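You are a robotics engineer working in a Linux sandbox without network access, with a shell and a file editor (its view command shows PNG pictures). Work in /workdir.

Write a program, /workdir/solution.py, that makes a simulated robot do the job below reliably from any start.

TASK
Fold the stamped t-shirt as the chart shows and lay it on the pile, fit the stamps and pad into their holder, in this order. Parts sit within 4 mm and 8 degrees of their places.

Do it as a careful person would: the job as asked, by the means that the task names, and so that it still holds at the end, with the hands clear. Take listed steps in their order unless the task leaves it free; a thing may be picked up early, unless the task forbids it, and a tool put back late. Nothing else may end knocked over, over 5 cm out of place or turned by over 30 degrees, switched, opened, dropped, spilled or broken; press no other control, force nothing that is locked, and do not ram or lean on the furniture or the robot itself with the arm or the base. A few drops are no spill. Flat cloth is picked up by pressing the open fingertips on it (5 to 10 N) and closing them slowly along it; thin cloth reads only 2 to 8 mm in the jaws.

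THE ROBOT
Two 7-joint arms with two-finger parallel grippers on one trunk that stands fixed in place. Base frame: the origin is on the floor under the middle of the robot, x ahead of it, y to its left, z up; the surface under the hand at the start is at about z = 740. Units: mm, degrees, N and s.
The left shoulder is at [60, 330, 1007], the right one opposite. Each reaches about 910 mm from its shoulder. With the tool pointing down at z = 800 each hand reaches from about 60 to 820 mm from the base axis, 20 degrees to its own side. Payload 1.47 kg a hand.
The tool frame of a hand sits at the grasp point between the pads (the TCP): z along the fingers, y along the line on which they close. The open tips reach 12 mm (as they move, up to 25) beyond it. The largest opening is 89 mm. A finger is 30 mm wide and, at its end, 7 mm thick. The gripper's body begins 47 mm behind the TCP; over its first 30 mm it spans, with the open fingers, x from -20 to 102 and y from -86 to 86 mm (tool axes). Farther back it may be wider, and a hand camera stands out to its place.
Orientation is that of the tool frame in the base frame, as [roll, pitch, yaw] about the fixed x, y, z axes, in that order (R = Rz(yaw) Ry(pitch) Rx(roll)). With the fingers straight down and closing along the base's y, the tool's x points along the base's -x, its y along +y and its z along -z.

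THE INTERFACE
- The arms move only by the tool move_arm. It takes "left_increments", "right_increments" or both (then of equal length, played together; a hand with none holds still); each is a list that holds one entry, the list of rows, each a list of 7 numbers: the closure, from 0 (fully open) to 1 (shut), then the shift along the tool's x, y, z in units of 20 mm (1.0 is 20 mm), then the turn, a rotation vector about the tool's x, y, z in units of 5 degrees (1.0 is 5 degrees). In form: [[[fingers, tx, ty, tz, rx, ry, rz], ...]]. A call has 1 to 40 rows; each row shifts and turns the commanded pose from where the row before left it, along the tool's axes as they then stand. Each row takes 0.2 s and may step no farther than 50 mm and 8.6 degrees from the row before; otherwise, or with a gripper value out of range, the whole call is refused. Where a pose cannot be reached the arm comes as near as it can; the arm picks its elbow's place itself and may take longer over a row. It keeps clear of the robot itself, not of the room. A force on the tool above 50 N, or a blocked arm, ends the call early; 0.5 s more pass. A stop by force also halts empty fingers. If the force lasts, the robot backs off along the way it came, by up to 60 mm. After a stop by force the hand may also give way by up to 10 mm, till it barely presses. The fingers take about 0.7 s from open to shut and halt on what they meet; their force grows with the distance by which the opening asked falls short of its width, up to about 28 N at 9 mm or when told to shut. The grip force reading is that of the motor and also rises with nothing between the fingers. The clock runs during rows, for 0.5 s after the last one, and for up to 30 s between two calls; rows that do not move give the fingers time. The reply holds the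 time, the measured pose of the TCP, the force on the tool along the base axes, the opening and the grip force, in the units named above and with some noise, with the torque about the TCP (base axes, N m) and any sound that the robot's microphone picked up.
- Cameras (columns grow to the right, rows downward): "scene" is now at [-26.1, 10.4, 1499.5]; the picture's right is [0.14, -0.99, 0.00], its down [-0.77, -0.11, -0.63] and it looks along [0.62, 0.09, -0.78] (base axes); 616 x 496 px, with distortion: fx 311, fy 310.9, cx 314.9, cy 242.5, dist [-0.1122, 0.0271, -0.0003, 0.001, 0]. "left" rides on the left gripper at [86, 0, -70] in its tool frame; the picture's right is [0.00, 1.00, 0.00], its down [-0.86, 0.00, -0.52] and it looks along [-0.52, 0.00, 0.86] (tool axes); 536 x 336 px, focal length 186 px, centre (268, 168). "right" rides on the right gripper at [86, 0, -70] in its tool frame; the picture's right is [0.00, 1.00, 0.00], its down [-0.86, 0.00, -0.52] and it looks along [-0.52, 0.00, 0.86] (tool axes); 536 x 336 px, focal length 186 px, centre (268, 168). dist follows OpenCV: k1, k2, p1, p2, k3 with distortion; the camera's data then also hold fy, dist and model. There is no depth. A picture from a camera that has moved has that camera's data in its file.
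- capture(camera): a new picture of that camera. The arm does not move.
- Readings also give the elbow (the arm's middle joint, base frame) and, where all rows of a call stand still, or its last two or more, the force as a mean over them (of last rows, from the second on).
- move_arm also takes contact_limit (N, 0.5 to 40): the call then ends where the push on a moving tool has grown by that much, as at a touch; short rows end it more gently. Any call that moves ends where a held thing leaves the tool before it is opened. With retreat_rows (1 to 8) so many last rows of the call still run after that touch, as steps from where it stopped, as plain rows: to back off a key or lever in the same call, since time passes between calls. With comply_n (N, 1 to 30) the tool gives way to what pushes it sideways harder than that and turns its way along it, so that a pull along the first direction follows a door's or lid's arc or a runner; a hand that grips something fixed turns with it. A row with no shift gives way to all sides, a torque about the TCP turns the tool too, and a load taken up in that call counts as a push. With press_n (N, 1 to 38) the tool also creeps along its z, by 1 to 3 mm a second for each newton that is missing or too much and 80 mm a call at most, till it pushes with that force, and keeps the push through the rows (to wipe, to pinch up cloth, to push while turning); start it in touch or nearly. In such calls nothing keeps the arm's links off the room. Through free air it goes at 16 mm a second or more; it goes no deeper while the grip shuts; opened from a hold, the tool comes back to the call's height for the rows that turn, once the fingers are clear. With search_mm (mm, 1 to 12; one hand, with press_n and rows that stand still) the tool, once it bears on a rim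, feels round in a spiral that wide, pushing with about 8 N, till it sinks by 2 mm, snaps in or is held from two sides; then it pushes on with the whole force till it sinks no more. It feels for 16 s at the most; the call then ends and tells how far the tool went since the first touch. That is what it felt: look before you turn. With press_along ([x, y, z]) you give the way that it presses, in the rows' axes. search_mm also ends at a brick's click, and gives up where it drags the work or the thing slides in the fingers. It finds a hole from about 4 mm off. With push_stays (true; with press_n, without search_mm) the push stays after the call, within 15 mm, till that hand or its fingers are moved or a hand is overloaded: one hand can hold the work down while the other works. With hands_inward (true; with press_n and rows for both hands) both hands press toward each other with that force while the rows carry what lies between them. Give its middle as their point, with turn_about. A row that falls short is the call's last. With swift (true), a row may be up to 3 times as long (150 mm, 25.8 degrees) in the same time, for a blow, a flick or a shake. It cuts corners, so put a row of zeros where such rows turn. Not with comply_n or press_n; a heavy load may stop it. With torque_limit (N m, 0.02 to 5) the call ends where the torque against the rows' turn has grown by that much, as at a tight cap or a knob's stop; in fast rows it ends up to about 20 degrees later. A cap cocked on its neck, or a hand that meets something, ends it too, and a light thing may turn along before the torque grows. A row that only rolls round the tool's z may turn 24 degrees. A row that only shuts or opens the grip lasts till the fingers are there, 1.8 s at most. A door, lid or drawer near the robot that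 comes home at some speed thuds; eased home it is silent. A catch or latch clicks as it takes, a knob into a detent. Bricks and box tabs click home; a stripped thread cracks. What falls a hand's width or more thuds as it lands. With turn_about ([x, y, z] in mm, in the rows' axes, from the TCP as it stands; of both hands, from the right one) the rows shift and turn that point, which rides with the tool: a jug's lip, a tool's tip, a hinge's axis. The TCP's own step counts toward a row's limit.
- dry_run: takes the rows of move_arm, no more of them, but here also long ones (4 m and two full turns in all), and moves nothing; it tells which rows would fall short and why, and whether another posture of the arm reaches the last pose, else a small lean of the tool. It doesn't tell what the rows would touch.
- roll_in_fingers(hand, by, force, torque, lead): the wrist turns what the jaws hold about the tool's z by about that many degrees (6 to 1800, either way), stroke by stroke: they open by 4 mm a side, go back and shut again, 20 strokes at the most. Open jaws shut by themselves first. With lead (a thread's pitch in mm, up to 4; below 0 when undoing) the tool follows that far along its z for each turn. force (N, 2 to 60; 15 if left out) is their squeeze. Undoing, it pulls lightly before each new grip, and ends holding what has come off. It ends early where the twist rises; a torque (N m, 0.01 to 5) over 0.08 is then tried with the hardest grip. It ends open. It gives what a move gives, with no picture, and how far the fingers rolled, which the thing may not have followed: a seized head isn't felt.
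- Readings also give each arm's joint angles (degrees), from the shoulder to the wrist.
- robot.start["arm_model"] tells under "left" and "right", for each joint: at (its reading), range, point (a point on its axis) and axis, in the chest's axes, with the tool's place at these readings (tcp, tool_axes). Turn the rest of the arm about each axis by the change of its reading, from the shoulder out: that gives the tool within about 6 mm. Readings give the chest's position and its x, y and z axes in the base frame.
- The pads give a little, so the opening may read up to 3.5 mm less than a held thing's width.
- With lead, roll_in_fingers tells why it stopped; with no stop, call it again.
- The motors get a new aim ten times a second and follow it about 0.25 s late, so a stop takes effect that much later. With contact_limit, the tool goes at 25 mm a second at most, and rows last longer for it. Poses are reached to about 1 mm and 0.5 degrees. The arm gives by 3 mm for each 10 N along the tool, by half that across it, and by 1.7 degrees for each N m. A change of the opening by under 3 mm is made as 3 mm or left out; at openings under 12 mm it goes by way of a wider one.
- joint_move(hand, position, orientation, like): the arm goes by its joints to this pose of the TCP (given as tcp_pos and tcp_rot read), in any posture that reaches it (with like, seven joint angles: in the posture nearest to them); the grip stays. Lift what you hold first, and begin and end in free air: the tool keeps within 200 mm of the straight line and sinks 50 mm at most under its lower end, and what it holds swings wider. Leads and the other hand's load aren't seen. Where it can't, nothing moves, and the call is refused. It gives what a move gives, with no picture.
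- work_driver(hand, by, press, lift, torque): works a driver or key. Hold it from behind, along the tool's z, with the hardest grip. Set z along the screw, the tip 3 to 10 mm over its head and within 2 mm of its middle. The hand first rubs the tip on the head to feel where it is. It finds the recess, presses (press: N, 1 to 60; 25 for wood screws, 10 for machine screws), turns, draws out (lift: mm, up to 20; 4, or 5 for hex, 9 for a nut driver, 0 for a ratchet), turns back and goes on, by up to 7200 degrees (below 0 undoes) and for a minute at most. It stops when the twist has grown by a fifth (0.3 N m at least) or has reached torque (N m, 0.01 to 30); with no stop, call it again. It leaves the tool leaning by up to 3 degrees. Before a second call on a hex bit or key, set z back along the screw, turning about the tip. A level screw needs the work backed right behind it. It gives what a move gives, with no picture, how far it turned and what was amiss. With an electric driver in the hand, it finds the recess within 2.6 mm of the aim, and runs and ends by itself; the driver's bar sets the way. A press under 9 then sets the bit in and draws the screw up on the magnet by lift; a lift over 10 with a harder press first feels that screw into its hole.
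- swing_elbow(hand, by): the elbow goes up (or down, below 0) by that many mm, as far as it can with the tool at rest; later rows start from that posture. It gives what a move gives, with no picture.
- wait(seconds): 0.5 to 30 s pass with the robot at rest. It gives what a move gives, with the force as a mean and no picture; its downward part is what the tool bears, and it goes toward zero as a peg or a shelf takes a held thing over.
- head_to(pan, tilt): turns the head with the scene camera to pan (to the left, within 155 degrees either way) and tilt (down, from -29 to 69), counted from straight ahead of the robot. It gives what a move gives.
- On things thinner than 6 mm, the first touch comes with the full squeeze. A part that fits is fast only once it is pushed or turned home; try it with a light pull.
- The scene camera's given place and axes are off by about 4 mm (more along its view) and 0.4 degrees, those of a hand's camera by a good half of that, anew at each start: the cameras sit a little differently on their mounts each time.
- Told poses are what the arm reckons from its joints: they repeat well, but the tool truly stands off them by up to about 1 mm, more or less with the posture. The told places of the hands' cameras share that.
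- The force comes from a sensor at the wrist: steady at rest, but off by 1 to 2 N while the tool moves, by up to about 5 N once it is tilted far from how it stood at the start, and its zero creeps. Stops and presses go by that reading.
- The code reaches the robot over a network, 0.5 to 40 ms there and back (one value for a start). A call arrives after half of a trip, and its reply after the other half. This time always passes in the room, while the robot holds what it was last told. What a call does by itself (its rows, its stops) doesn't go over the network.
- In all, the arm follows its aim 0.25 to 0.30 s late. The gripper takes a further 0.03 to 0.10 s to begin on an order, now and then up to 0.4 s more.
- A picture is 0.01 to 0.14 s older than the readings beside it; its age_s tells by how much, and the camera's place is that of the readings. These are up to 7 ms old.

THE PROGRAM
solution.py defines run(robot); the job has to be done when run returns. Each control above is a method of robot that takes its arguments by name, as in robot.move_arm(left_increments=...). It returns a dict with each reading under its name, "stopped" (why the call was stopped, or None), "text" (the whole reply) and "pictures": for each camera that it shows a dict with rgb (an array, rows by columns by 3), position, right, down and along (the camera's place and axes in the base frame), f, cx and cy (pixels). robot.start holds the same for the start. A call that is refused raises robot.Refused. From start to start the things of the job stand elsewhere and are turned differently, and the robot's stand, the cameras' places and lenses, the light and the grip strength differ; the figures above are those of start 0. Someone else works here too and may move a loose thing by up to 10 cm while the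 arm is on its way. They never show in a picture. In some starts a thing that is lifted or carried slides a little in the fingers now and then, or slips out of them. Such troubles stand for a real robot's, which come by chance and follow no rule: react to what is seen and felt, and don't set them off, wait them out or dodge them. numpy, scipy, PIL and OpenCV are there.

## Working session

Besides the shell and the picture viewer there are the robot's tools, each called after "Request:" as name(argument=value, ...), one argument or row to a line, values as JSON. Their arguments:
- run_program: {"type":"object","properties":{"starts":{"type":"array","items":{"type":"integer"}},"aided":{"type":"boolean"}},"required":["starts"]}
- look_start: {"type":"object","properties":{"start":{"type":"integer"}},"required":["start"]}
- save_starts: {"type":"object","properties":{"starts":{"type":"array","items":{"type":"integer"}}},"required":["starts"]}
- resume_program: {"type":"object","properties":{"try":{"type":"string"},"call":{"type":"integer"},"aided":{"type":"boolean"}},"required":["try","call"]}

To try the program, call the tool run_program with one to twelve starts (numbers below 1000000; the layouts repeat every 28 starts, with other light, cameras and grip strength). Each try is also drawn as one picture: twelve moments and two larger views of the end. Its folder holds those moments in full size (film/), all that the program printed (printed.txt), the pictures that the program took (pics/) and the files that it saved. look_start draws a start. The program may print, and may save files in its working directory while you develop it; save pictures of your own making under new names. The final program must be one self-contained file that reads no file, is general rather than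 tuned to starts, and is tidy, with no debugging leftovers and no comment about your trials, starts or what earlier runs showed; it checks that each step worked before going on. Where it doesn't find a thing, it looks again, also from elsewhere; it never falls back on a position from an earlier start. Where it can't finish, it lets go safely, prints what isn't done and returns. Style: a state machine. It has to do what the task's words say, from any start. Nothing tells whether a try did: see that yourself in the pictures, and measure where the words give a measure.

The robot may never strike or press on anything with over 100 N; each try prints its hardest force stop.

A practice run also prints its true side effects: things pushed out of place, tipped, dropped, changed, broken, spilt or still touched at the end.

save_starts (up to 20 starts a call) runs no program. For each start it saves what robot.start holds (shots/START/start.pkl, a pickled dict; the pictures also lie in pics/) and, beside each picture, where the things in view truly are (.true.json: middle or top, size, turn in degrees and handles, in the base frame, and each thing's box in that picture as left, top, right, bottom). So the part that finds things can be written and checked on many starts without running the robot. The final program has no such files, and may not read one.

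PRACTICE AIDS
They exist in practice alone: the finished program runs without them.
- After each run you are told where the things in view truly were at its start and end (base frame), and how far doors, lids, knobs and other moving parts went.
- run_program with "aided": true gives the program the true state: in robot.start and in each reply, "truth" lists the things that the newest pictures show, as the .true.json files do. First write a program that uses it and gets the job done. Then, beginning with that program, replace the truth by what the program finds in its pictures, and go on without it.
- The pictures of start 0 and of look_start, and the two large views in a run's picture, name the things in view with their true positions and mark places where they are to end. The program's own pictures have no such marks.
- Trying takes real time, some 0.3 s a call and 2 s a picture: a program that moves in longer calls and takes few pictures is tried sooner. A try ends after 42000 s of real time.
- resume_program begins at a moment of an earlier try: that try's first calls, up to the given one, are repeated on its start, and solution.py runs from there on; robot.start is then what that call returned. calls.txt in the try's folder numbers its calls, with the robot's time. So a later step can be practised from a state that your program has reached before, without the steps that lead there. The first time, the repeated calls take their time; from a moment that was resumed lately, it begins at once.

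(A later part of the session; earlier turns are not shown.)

```bash
cd /workdir; ls -la . src dev tmp | head -100
```

```text
.:
total 52
drwxr-xr-x  9 agent agent 4096 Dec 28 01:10 .
drwxr-xr-x 22 root  root  4096 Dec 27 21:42 ..
drwxr-xr-x  2 agent agent 4096 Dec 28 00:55 dev
drwxr-xr-x  2 agent agent 4096 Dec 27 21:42 pics
drwxr-xr-x 25 agent agent 4096 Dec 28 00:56 runs
drwxr-xr-x 41 agent agent 4096 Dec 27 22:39 shots
-rw-r--r--  1 agent agent 8092 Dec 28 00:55 solution.py
drwxr-xr-x  2 agent agent 4096 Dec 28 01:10 src
drwxr-xr-x  3 agent agent 4096 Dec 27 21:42 start0
drwxr-xr-x  2 agent agent 4096 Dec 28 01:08 tmp

dev:
total 56
drwxr-xr-x 2 agent agent 4096 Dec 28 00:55 .
drwxr-xr-x 9 agent agent 4096 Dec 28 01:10 ..
-rw-r--r-- 1 agent agent 7223 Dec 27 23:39 base.py
-rw-r--r-- 1 agent agent 1005 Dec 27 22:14 e1.py
-rw-r--r-- 1 agent agent  648 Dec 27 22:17 e2.py
-rw-r--r-- 1 agent agent 2244 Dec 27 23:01 e3.py
-rw-r--r-- 1 agent agent 6546 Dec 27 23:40 e4.py
-rw-r--r-- 1 agent agent  560 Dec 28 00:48 e5.py
-rw-r--r-- 1 agent agent  869 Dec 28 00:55 e6.py
-rw-r--r-- 1 agent agent 1939 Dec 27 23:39 fake.py
-rw-r--r-- 1 agent agent 1511 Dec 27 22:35 ik.py
-rw-r--r-- 1 agent agent 1726 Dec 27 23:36 view.py

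src:
total 40
drwxr-xr-x 2 agent agent  4096 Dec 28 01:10 .
drwxr-xr-x 9 agent agent  4096 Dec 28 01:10 ..
-rw-r--r-- 1 agent agent  4821 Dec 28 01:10 a_head.py
-rw-r--r-- 1 agent agent  7070 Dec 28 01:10 b_arms.py
-rw-r--r-- 1 agent agent 14621 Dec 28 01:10 c_vision.py

tmp:
total 16108
drwxr-xr-x 2 agent agent    4096 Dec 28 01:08 .
drwxr-xr-x 9 agent agent    4096 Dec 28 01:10 ..
-rw-r--r-- 1 agent agent  762505 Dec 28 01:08 a.png
-rw-r--r-- 1 agent agent 2396472 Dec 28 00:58 b.png
-rw-r--r-- 1 agent agent 1497505 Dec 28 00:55 c.png
-rw-r--r-- 1 agent agent    2495 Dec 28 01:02 col.py
-rw-r--r-- 1 agent agent     817 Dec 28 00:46 crop.py
-rw-r--r-- 1 agent agent     819 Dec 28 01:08 h.py
-rw-r--r-- 1 agent agent     559 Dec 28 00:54 lay.py
-rw-r--r-- 1 agent agent 2582575 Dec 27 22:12 m0.png
-rw-r--r-- 1 agent agent 2563054 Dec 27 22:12 m12.png
-rw-r--r-- 1 agent agent 2448180 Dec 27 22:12 m18.png
-rw-r--r-- 1 agent agent 1674222 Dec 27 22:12 m24.png
-rw-r--r-- 1 agent agent 2507306 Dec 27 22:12 m6.png
-rw-r--r-- 1 agent agent     953 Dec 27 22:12 mont.py
-rw-r--r-- 1 agent agent     326 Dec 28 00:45 pick.py
-rw-r--r-- 1 agent agent     666 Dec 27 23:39 t.py
-rw-r--r-- 1 agent agent     560 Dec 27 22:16 tile.py
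-rw-r--r-- 1 agent agent    1438 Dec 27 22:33 top.py
```

```bash
cd /workdir; cat src/a_head.py src/b_arms.py
```

```text
"""Fold the stamped t-shirt onto its pile, then fit the stamps and the ink pad into their holder.

The shirt needs both hands, so it is folded in a work zone that both arms reach. Whatever stands
in that zone is set aside first. The pile is drawn up to the folded shirt and pushed back with it.
Units are mm, degrees and N, in the base frame.
"""
import itertools
import math
from dataclasses import dataclass, field, replace

import cv2
import numpy as np
from scipy import ndimage, optimize
from scipy.spatial.transform import Rotation

TABLE = 740.0
LEFT, RIGHT = HANDS = ('left', 'right')
SIDE = {LEFT: 1, RIGHT: -1}
OTHER = {LEFT: RIGHT, RIGHT: LEFT}


class Trouble(Exception):
    """A step did not work."""


# ---------------------------------------------------------------- plane geometry

def heading(angle):
    return np.array([math.cos(math.radians(angle)), math.sin(math.radians(angle))])


def bearing(vector):
    return math.degrees(math.atan2(vector[1], vector[0]))


def length(vector):
    return float(np.linalg.norm(vector))


def unit(vector):
    return np.asarray(vector, float) / max(length(vector), 1e-9)


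def wrap(angle, period=360.0):
    return (angle + period / 2) % period - period / 2


def raised(xy, z):
    """Points of the plane, put at height z."""
    xy = np.asarray(xy, float)
    return np.concatenate([xy, np.broadcast_to(z, xy.shape[:-1])[..., None]], axis=-1)


@dataclass(frozen=True)
class Frame:
    """A place on the table: u runs along its angle, v to the left of that."""
    origin: np.ndarray
    angle: float = 0.0

    @property
    def u(self):
        return heading(self.angle)

    @property
    def v(self):
        return heading(self.angle + 90)

    def at(self, local):
        return self.origin + np.asarray(local, float) @ np.array([self.u, self.v])

    def local(self, xy):
        return (np.asarray(xy, float) - self.origin) @ np.array([self.u, self.v]).T

    def shifted(self, local, turn=0.0):
        return Frame(self.at(local), self.angle + turn)


def rectangle(along, across):
    return np.array([[1, -1], [1, 1], [-1, 1], [-1, -1]]) * [along / 2, across / 2]


def regular(sides, flats):
    radius = flats / 2 / math.cos(math.pi / sides)
    return np.array([radius * heading(360 * (k + 0.5) / sides) for k in range(sides)])


def edge_samples(outline, spacing):
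    """Points along a counter-clockwise outline, with their outward normals."""
    points, normals = [], []
    for start, end in zip(outline, np.roll(outline, -1, axis=0)):
        count = max(1, round(length(end - start) / spacing))
        points += [start + (end - start) * (k + 0.5) / count for k in range(count)]
        normals += [heading(bearing(end - start) - 90)] * count
    return np.array(points), np.array(normals)


def gap_to(outline, points):
    """The least distance of these points from a polygon; below 0 inside it."""
    polygon = np.float32(outline)
    return min(-cv2.pointPolygonTest(polygon, (float(x), float(y)), True) for x, y in points)


# ---------------------------------------------------------------- the things of the job

@dataclass(frozen=True, eq=False)
class Shape:
    """An upright prism. A grip is (angle of the closing line, width, middle)."""
    name: str
    outline: np.ndarray
    height: float
    period: float
    grips: tuple = ()
    well: tuple = ()


def grips_across(*widths):
    """Grips through the middle, on evenly spaced pairs of faces."""
    return tuple((180 * k / len(widths), width, (0, 0)) for k, width in enumerate(widths))


PARTS = (
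    Shape('ink pad', rectangle(48, 70), 22, 180, grips_across(48, 70), (56.5, -0.6)),
    Shape('square stamp', rectangle(37, 37), 28, 90, grips_across(37, 37), (0.5, 31.0)),
    Shape('oblong stamp', rectangle(28, 50), 28, 180, grips_across(28, 50), (0.3, -27.5)),
    Shape('hexagon stamp', regular(6, 39), 28, 60, grips_across(39, 39, 39), (-58.0, -28.7)),
    Shape('round stamp', regular(36, 40), 28, 30, grips_across(*[40] * 6), (-58.0, 31.0)),
)
HOLDER = Shape('holder', rectangle(180, 124), 17, 360, ((90, 73.5, (0.5, -25.2)),))
WELL_DEPTH = 10.0
WELL_PLAY = 1.0
PILE = Shape('pile', np.array([[-111, 68], [-111, -68], [-98, -86], [0, -91], [85, -91], [95, -58], [107, -50],
                               [92, 0], [107, 50], [95, 58], [85, 91], [0, 91], [-98, 86]], float), 34, 360)
PILE_TOP = TABLE + 42
PILE_LENGTH, PILE_WIDTH = 224.0, 186.0
HEM_WIDTH, SHIRT_LENGTH = 310.0, 430.0
CHART_HEIGHT, CHART_SLOPE = 265.0, 0.36


@dataclass(eq=False)
class Item:
    """A rigid thing and where it stands."""
    shape: Shape
    frame: Frame
    foot: float = TABLE

    @property
    def top(self):
        return raised(self.frame.origin, self.foot + self.shape.height)

    @property
    def outline(self):
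        return self.frame.at(self.shape.outline)


# ---------------------------------------------------------------- the arms

SHOULDER = {hand: np.array([60.0, 330.0 * SIDE[hand], 1007.0]) for hand in HANDS}
WRIST_BACK, WRIST_ASIDE, WRIST_REACH = 247.0, 76.0, 634.0
FULL_OPENING = 88.7
TIP = 24.0
CAMERA = np.array([86.0, 0.0, -70.0 - TIP])


def tips_short(opening):
    """How far the fingertips draw back from their shut place at this opening."""
    swing = math.asin(max(opening / 2 - 8.9, 0) / 55)
    return max(TIP - (55 * math.cos(swing) - 30.0), 0.0)


@dataclass(frozen=True)
class Pose:
    """A hand, told by its shut fingertips.

    At yaw 0 the fingers close along y and the camera is on the robot's side. The lean is a level
    vector: the way in which the fingers point, and by how many degrees. An opening of None stays.
    """
    point: np.ndarray
    yaw: float
    lean: np.ndarray = field(default_factory=lambda: np.zeros(2))
    opening: float = None

    @property
    def axes(self):
        leaning = Rotation.from_rotvec([self.lean[1], -self.lean[0], 0], degrees=True)
        return (leaning * Rotation.from_euler('yz', [180, self.yaw], degrees=True)).as_matrix()

    @property
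    def tcp(self):
        return self.point - TIP * self.axes[:, 2]

    def moved(self, shift, **changes):
        return replace(self, point=self.point + np.asarray(shift, float), **changes)

    def lifted(self, by, **changes):
        return self.moved([0, 0, by], **changes)

    def toward(self, goal, share):
        return Pose(self.point + (goal.point - self.point) * share, self.yaw + (goal.yaw - self.yaw) * share,
                    self.lean + (goal.lean - self.lean) * share, goal.opening)


def azimuth(hand, point):
    return bearing(point[:2] - SHOULDER[hand][:2])


def twist(hand, pose):
    """The roll of the wrist; its stops are near 0 and 360, with the camera toward the shoulder."""
    return (pose.yaw - azimuth(hand, pose.point)) % 360


def in_reach(hand, pose):
    along = pose.axes[:, 2]
    wrist = pose.tcp - WRIST_BACK * along - SHOULDER[hand]
    return length(wrist - WRIST_ASIDE * unit(wrist - (wrist @ along) * along)) < WRIST_REACH


def stretched(hand, pose, way=None):
    """The pose, leaning as far as its reach needs: outward, or else along the given way."""
    way = heading(azimuth(hand, pose.point)) if way is None else way
    for angle in range(0, 60, 2):
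        leaning = replace(pose, lean=pose.lean + angle * way)
        if in_reach(hand, leaning):
            break
    return leaning


class Arms:
    """Moves the hands through poses and keeps the newest readings."""

    def __init__(self, robot):
        self.robot = robot
        self.readings = robot.start
        self.asked = {hand: self.opening(hand) for hand in HANDS}

    def call(self, control, **arguments):
        try:
            self.readings = getattr(self.robot, control)(**arguments)
        except self.robot.Refused as refusal:
            self.readings = self.robot.wait(seconds=0.5)
            raise Trouble(f'{control} was refused: {refusal}') from refusal
        return self.readings['stopped']

    def opening(self, hand):
        return self.readings[hand + '_opening']

    def pose(self, hand):
        axes = Rotation.from_euler('xyz', self.readings[hand + '_tcp_rot'], degrees=True).as_matrix()
        point = np.array(self.readings[hand + '_tcp_pos']) + TIP * axes[:, 2]
        lean = unit(axes[:2, 2]) * math.degrees(math.acos(min(1.0, -axes[2, 2])))
        upright = Pose(point, 0, lean).axes.T @ axes
        yaw = -bearing(upright[:2, 0])
        rolled = azimuth(hand, point) + 180 + SIDE[hand] * self.readings[hand + '_joint angles'][6]
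        return Pose(point, rolled + wrap(yaw - rolled), lean, self.asked[hand])

    @staticmethod
    def next_pose(hand, last, goal):
        """The goal within reach, with its yaw on a way from the last pose that avoids the wrist's stops."""
        yaws = [azimuth(hand, goal.point) + roll for roll in twist(hand, goal) + np.array([-360, 0, 360])
                if -15 < roll < 375]
        return stretched(hand, replace(goal, yaw=min(yaws, key=lambda yaw: abs(yaw - last.yaw)),
                                       opening=last.opening if goal.opening is None else goal.opening))

    @staticmethod
    def rows(poses):
        rows = []
        for before, after in zip(poses, poses[1:]):
            axes = before.axes
            shift = axes.T @ (after.tcp - before.tcp) / 20
            turn = Rotation.from_matrix(axes.T @ after.axes).as_rotvec(degrees=True) / 5
            closure = np.clip(1 - after.opening / FULL_OPENING, 0, 1)
            rows.append([float(value) for value in (closure, *shift, *turn)])
        return rows

    def follow(self, ways, step=45.0, turn=8.0, **options):
        """Takes each hand through its poses, both in step. Tells why it stopped, or None."""
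        paths = {hand: [self.pose(hand)] for hand in ways}
        for index in range(max(len(way) for way in ways.values())):
            legs = {hand: (path[-1], self.next_pose(hand, path[-1], ways[hand][min(index, len(ways[hand]) - 1)]))
                    for hand, path in paths.items()}
            count = max(math.ceil(max(length(goal.point - last.point) / step, 0.5,
                                      (abs(goal.yaw - last.yaw) + length(goal.lean - last.lean)) / turn))
                        for last, goal in legs.values())
            for hand, (last, goal) in legs.items():
                paths[hand] += [last.toward(goal, (k + 1) / count) for k in range(count)]
        for first in range(0, max(len(path) for path in paths.values()) - 1, 40):
            parts = {hand: path[first:first + 41] for hand, path in paths.items()}
            self.asked.update({hand: part[-1].opening for hand, part in parts.items()})
            stopped = self.call('move_arm', **options,
                                **{hand + '_increments': [self.rows(part)] for hand, part in parts.items()})
            if stopped:
                return stopped
        for hand, path in paths.items():
            if length(self.pose(hand).point - path[-1].point) > 25:
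                return f'the {hand} hand fell short'
        return None

    def move(self, ways, **options):
        stopped = self.follow(ways, **options)
        if stopped:
            raise Trouble(stopped)

    def travel(self, goals, height=TABLE + 120):
        """Brings empty hands briskly to their goals, by way of a safe height."""
        ways = {}
        for hand, goal in goals.items():
            now = self.pose(hand)
            ways[hand] = [now.lifted(max(height - now.point[2], 0)), goal.lifted(max(height - goal.point[2], 0)), goal]
        self.move(ways, step=70, turn=18, swift=True)

    def touch_down(self, hand, depth, force):
        """Lowers the hand until it meets something; tells whether it did."""
        return bool(self.follow({hand: [self.pose(hand).lifted(-depth)]}, step=4, contact_limit=force))

    def grip(self, hand, opening):
        self.move({hand: [replace(self.pose(hand), opening=opening)]})
```

```bash
cd /workdir; cat src/c_vision.py
```

```text
# ---------------------------------------------------------------- pictures

FINGER_ROW = 190
MOUNT_ERROR = {'scene': (2.5, 2.5, 5.0, 0.3, 0.3, 0.3), **dict.fromkeys(HANDS, (1.5, 1.5, 2.5, 0.17, 0.17, 0.17))}


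class Grid:
    """A raster in a frame: rows run along u, columns along v."""

    def __init__(self, low, high, cell, frame=Frame(np.zeros(2))):
        self.low, self.cell, self.frame = np.asarray(low, float), cell, frame
        self.us, self.vs = (np.arange(start, end, cell) for start, end in zip(low, high))
        self.shape = (len(self.us), len(self.vs))
        self.xy = frame.at(np.stack(np.meshgrid(self.us, self.vs, indexing='ij'), axis=-1))

    @classmethod
    def around(cls, centre, half, cell):
        return cls(centre - half, centre + half, cell)

    def index(self, xy):
        return (self.frame.local(xy) - self.low) / self.cell

    def read(self, image, xy):
        return ndimage.map_coordinates(image, np.moveaxis(self.index(xy), -1, 0), order=1, output=float)

    def fill(self, outline, margin=0.0):
        mask = np.zeros(self.shape, np.uint8)
        cv2.fillPoly(mask, [np.int32(np.round(self.index(outline)[:, ::-1]))], 1)
        return self.depth(mask == 0) <= margin

    def depth(self, mask):
        """How far each cell lies inside the mask."""
        return cv2.distanceTransform(np.uint8(mask), cv2.DIST_L2, 5) * self.cell

    def blur(self, image, width):
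        return cv2.GaussianBlur(np.float32(image), (0, 0), width / self.cell)


def largest(mask):
    labels, count = ndimage.label(mask)
    return labels == 1 + np.argmax(np.bincount(labels.ravel())[1:]) if count else mask


def chroma(rgb):
    logs = np.log(rgb + 4)
    return np.stack([logs[..., 0] - logs[..., 1], logs[..., 2] - logs[..., 1]], axis=-1)


class View:
    """A picture with its camera. The mount is the camera's shift and turn, in its own axes."""

    def __init__(self, camera, picture, mount, table_colour=None):
        self.camera, self.picture, self.table_colour = camera, picture, table_colour
        axes = np.array([picture['right'], picture['down'], picture['along']], float)
        self.position = np.array(picture['position'], float) + mount[:3] @ axes
        self.axes = Rotation.from_rotvec(mount[3:], degrees=True).as_matrix().T @ axes
        self.focal = np.array([picture['f'], picture.get('fy', picture['f'])])
        self.centre = np.array([picture['cx'], picture['cy']])
        self.dist = np.array(picture.get('dist', np.zeros(5)), float)

    def distort(self, rays):
        x, y = rays[..., 0], rays[..., 1]
        k1, k2, p1, p2, k3 = self.dist
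        r2 = np.minimum(x * x + y * y, 2.5)
        scale = 1 + r2 * (k1 + r2 * (k2 + r2 * k3))
        return np.stack([x * scale + 2 * p1 * x * y + p2 * (r2 + 2 * x * x),
                         y * scale + 2 * p2 * x * y + p1 * (r2 + 2 * y * y)], axis=-1)

    def project(self, points):
        local = (points - self.position) @ self.axes.T
        return self.distort(local[..., :2] / np.maximum(local[..., 2:], 1.0)) * self.focal + self.centre

    def cast(self, pixels, z):
        """Where the rays of these pixels meet the height z."""
        rays = seen = (pixels - self.centre) / self.focal
        for _ in range(12):
            rays = rays + seen - self.distort(rays)
        ways = raised(rays, 1.0) @ self.axes
        return self.position[:2] + ways[..., :2] * (z - self.position[2]) / ways[..., 2:]

    def carry_to(self, xy, z, other_z):
        """Where points at height z seem to lie if they are taken to be at another height."""
        nadir, eye = self.position[:2], self.position[2]
        return nadir + (xy - nadir) * (eye - other_z) / (eye - z)

    def silhouette(self, item, z, height=None):
        """The outline that an item covers in a top view at height z."""
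        heights = (item.foot, item.foot + (height or item.shape.height))
        points = np.vstack([self.carry_to(item.outline, level, z) for level in heights])
        return cv2.convexHull(np.float32(points))[:, 0]

    def rectify(self, grid, z):
        """The picture laid onto the height z, and which cells of it were seen."""
        rgb = np.float32(self.picture['rgb'])
        pixels = np.float32(self.project(raised(grid.xy, z)))
        last_row = FINGER_ROW if self.camera in HANDS else rgb.shape[0] - 2
        seen = (pixels > 1).all(axis=-1) & (pixels < [rgb.shape[1] - 2, last_row]).all(axis=-1)
        return cv2.remap(rgb, pixels, None, cv2.INTER_CUBIC, borderMode=cv2.BORDER_REPLICATE).clip(0), seen

    def pixel_size(self, point):
        return length(point - self.position) / self.focal[0]


class TopView:
    """A view laid onto one height, with its cells sorted by their colour against the table's green."""

    def __init__(self, view, grid, z):
        self.view, self.grid, self.z = view, grid, z
        rgb, self.seen = view.rectify(grid, z)
        rgb = grid.blur(rgb, 0.6 * view.pixel_size(raised(grid.xy.mean(axis=(0, 1)), z)))
        self.red, self.blue = np.moveaxis(chroma(rgb) - view.table_colour[:2], -1, 0)
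        self.light = rgb[..., 1] / view.table_colour[2]
        lit = self.seen & (self.light > 0.22)
        self.green = lit & (self.red < 0.13) & (self.blue > -0.13)
        self.yellow = lit & (self.blue < -0.19) & (self.blue < -0.9 * self.red)
        self.wood = lit & (self.red > 0.33) & ~self.yellow
        self.grey = lit & (self.red > 0.15) & (self.red < 0.33) & (np.abs(self.blue - 0.04) < 0.13)
        self.ink = lit & (self.blue > 0.22)
        solid = grid.depth(self.yellow) > 5
        self.cloth = ndimage.binary_fill_holes(self.yellow & (grid.depth(~solid) < 12)) & ~self.green
        self.print = (grid.depth(self.cloth) > 9) & ((self.blue > -0.24) | (self.red > 0.42))


def table_colour(view):
    """The chroma and the brightness of the table, as this camera shows them."""
    rgb, seen = view.rectify(Grid((380, -800), (800, 400), 6.0), TABLE)
    rgb = rgb[seen & (rgb[..., 1] > 40)]
    tones = chroma(rgb)
    greenest = np.median(tones[tones[:, 0] <= np.percentile(tones[:, 0], 30)], axis=0)
    table = np.linalg.norm(tones - greenest, axis=1) < 0.12
    return np.append(np.median(tones[table], axis=0), np.median(rgb[table, 1]))


class Eyes:
    """The three cameras. They are set true against each other on things that several of them have seen."""

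    def __init__(self, arms):
        self.arms = arms
        self.mounts = {camera: np.zeros(6) for camera in MOUNT_ERROR}
        self.colours = {}
        self.sightings = []

    def look(self, camera):
        picture = self.arms.robot.capture(camera=camera)['pictures'][camera]
        if camera not in self.colours:
            self.colours[camera] = table_colour(View(camera, picture, self.mounts[camera]))
        return View(camera, picture, self.mounts[camera], self.colours[camera])

    def renewed(self, view):
        return View(view.camera, view.picture, self.mounts[view.camera], view.table_colour)

    def look_toward(self, xy):
        """A picture from the head, turned to a place on the table."""
        pan, tilt = bearing(xy + [120, 0]), 56.0
        if length(np.subtract(self.arms.readings['head pan, tilt'], [pan, tilt])) > 4:
            self.arms.call('head_to', pan=pan, tilt=tilt)
        return self.look('scene')

    def calibrate(self, sightings, weight=1.0):
        """Takes up sightings (view, item) of one thing at rest, and gives its best place."""
        item = sightings[-1][1]
        marks = np.array([[-60.0, 0], [60.0, 0]])
        self.sightings.append((item, weight, [(view, view.project(raised(seen.frame.at(marks), seen.top[2])))
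                                              for view, seen in sightings]))
        spread = np.concatenate(list(MOUNT_ERROR.values()))

        def places(errors):
            mounts = dict(zip(MOUNT_ERROR, (errors * spread).reshape(3, 6)))
            return mounts, [np.array([View(view.camera, view.picture, mounts[view.camera]).cast(pixels, thing.top[2])
                                      for view, pixels in views]) for thing, _, views in self.sightings]

        def misfit(errors):
            middles = [ends.mean(axis=1) for ends in places(errors)[1]]
            return np.concatenate([errors] + [((middle - middle.mean(axis=0)) * trust).ravel()
                                              for middle, (_, trust, _) in zip(middles, self.sightings)])

        self.mounts, found = places(optimize.least_squares(misfit, np.zeros(18), max_nfev=4).x)
        close = [view.camera in HANDS for view, _ in sightings]
        back, front = found[-1][close].mean(axis=0)
        return replace(item, frame=Frame((back + front) / 2, bearing(front - back)))


# ---------------------------------------------------------------- finding rigid things

def shape_edges(shape, spacing):
    """Points and normals of a shape's top edges, and how far the wall drops below each."""
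    points, normals = edge_samples(shape.outline, spacing)
    drops = np.full(len(points), 0.0 if shape is PILE else shape.height)
    for part in PARTS if shape is HOLDER else ():
        rim, outward = edge_samples(part.outline, spacing)
        points = np.vstack([points, rim + WELL_PLAY * outward + part.well])
        normals = np.vstack([normals, -outward])
        drops = np.append(drops, np.full(len(rim), WELL_DEPTH))
    return points, normals, drops


def fit(view, guess, span, turn):
    """Lays an item's edges onto those of the picture, near a guess. Gives the item and a score up to 1."""
    top = guess.top
    pixel = view.pixel_size(top)
    radius = np.linalg.norm(guess.shape.outline, axis=1).max()
    grid = Grid.around(top[:2], radius + span + 40, max(pixel / 2, radius / 150))
    rgb, seen = view.rectify(grid, top[2])
    red, green, blue = np.moveaxis(grid.blur(rgb, 0.5 * pixel) / view.table_colour[2], -1, 0)
    tones = np.array([(red + green + blue) / 4, 2 * (red - green), 2 * (blue - green)])
    du, dv = np.gradient(tones * pixel / grid.blur(green + 0.3, 8 * pixel), grid.cell, axis=(1, 2))
    seen = grid.depth(seen) > 2 * pixel
    maps = [(a * b).sum(axis=0) * seen for a, b in ((du, du), (du, dv), (dv, dv))]
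    points, normals, drops = shape_edges(guess.shape, max(radius / 12, 3.0))

    def scores(frame, shifts):
        rims, outward = frame.at(points), Frame(np.zeros(2), frame.angle).at(normals)
        walls = (drops > 0) & (((view.position[:2] - rims) * outward).sum(axis=1) > 0)
        feet = view.carry_to(rims[walls], top[2] - drops[walls, None], top[2])
        places, (nu, nv) = np.vstack([rims, feet]), np.vstack([outward, outward[walls]]).T
        uu, uv, vv = (grid.read(image, places + shifts[:, None]) for image in maps)
        edge = np.sqrt(np.maximum(nu * nu * uu + 2 * nu * nv * uv + nv * nv * vv, 0))
        weights = np.append(np.ones(len(rims)), np.full(len(feet), 0.4))
        return (edge / (edge + 0.1)) @ weights / max(grid.read(seen, places) @ weights, 0.6 * weights.sum())

    frame, step = guess.frame, max(1.6 * pixel, span / 7)
    for _ in range(4):
        steps = np.arange(-math.ceil(span / step), math.ceil(span / step) + 1) * step
        shifts = np.array(list(itertools.product(steps, steps)))
        turns = np.linspace(-turn, turn, 1 + 2 * math.ceil(turn / math.degrees(step / radius)))
        table = np.array([scores(frame.shifted((0, 0), angle), shifts) for angle in turns])
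        row, column = np.unravel_index(table.argmax(), table.shape)
        frame = Frame(frame.origin + shifts[column], frame.angle + turns[row])
        span, turn, step = step, min(turn, math.degrees(step / radius)), step / 2.9
    return replace(guess, frame=frame), table.max()


def best_rectangle(grid, inside, size):
    """The frame of the rectangle that holds most of a map and has least of it round its rim."""
    reach = length(size) / 2 + 20
    stencil = Grid.around(np.zeros(2), math.ceil(reach / grid.cell) * grid.cell, grid.cell)
    best = (-np.inf, None)
    for angle in range(-90, 90, 6):
        beyond = (np.abs(Frame(np.zeros(2), angle).local(stencil.xy)) - np.divide(size, 2)).max(axis=-1)
        kernel = np.float32((beyond < 0) - 0.7 * ((beyond >= 0) & (beyond < 20))) / (beyond < 0).sum()
        match = cv2.filter2D(np.float32(inside), -1, kernel, borderType=cv2.BORDER_CONSTANT)
        if match.max() > best[0]:
            best = (match.max(), Frame(grid.xy[np.unravel_index(match.argmax(), match.shape)], angle))
    return best


def find_holder(view, grid, foot=TABLE):
    top = TopView(view, grid, foot + HOLDER.height)
    wood = ndimage.binary_fill_holes(top.wood & (top.light < 1.3)) & ~top.green & ~top.cloth
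    share, frame = best_rectangle(grid, wood, (184, 128))
    if share < 0.35:
        return None
    item, score = max((fit(view, Item(HOLDER, frame.shifted((0, 0), turn), foot), 18, 9) for turn in (0, 180)),
                      key=lambda result: result[1])
    return item if score > 0.4 else None


def find_pile(view, grid):
    top = TopView(view, grid, TABLE + PILE.height)
    _, frame = best_rectangle(grid, top.cloth + 2.0 * top.print, (PILE_LENGTH, PILE_WIDTH))
    marks = top.print & grid.fill(frame.at(rectangle(PILE_LENGTH, PILE_WIDTH)))
    if marks.sum() * grid.cell ** 2 < 1000:
        return None
    if frame.local(grid.xy[marks])[:, 0].mean() > 0:
        frame = frame.shifted((0, 0), 180)
    item, score = fit(view, Item(PILE, frame), 30, 12)
    return item if score > 0.35 else None


def spots_of(grid, mask, radius):
    """The middles of the blobs in a mask that are at least this thick."""
    depth, spots = grid.blur(grid.depth(mask), 4), []
    while depth.max() > radius and len(spots) < 12:
        spots.append(grid.xy[np.unravel_index(depth.argmax(), depth.shape)])
        depth[np.linalg.norm(grid.xy - spots[-1], axis=-1) < 36] = 0
    return spots


def labels_near(view, xy, foot, radius):
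    """The middles of the blue labels that stamps and pad bear, the nearest first."""
    grid = Grid.around(xy, radius + 20, 1.0)
    top = TopView(view, grid, foot + 26)
    ink = (top.ink | (top.blue > 0.1) & (top.red > 0.3)) & (grid.blur(top.cloth, 15) < 0.4)
    labels = ndimage.binary_fill_holes(grid.depth(~ink) < 5)
    return sorted(spots_of(grid, labels, 7), key=lambda spot: length(spot - xy))


def identify(view, xy, foot):
    """The stamp or pad whose label is at this place, or None."""
    results = [fit(view, Item(shape, Frame(xy), foot), 6, shape.period / 2 * (shape.period > 30)) for shape in PARTS]
    item, score = max(results, key=lambda result: result[1])
    return item if score > 0.4 else None
```

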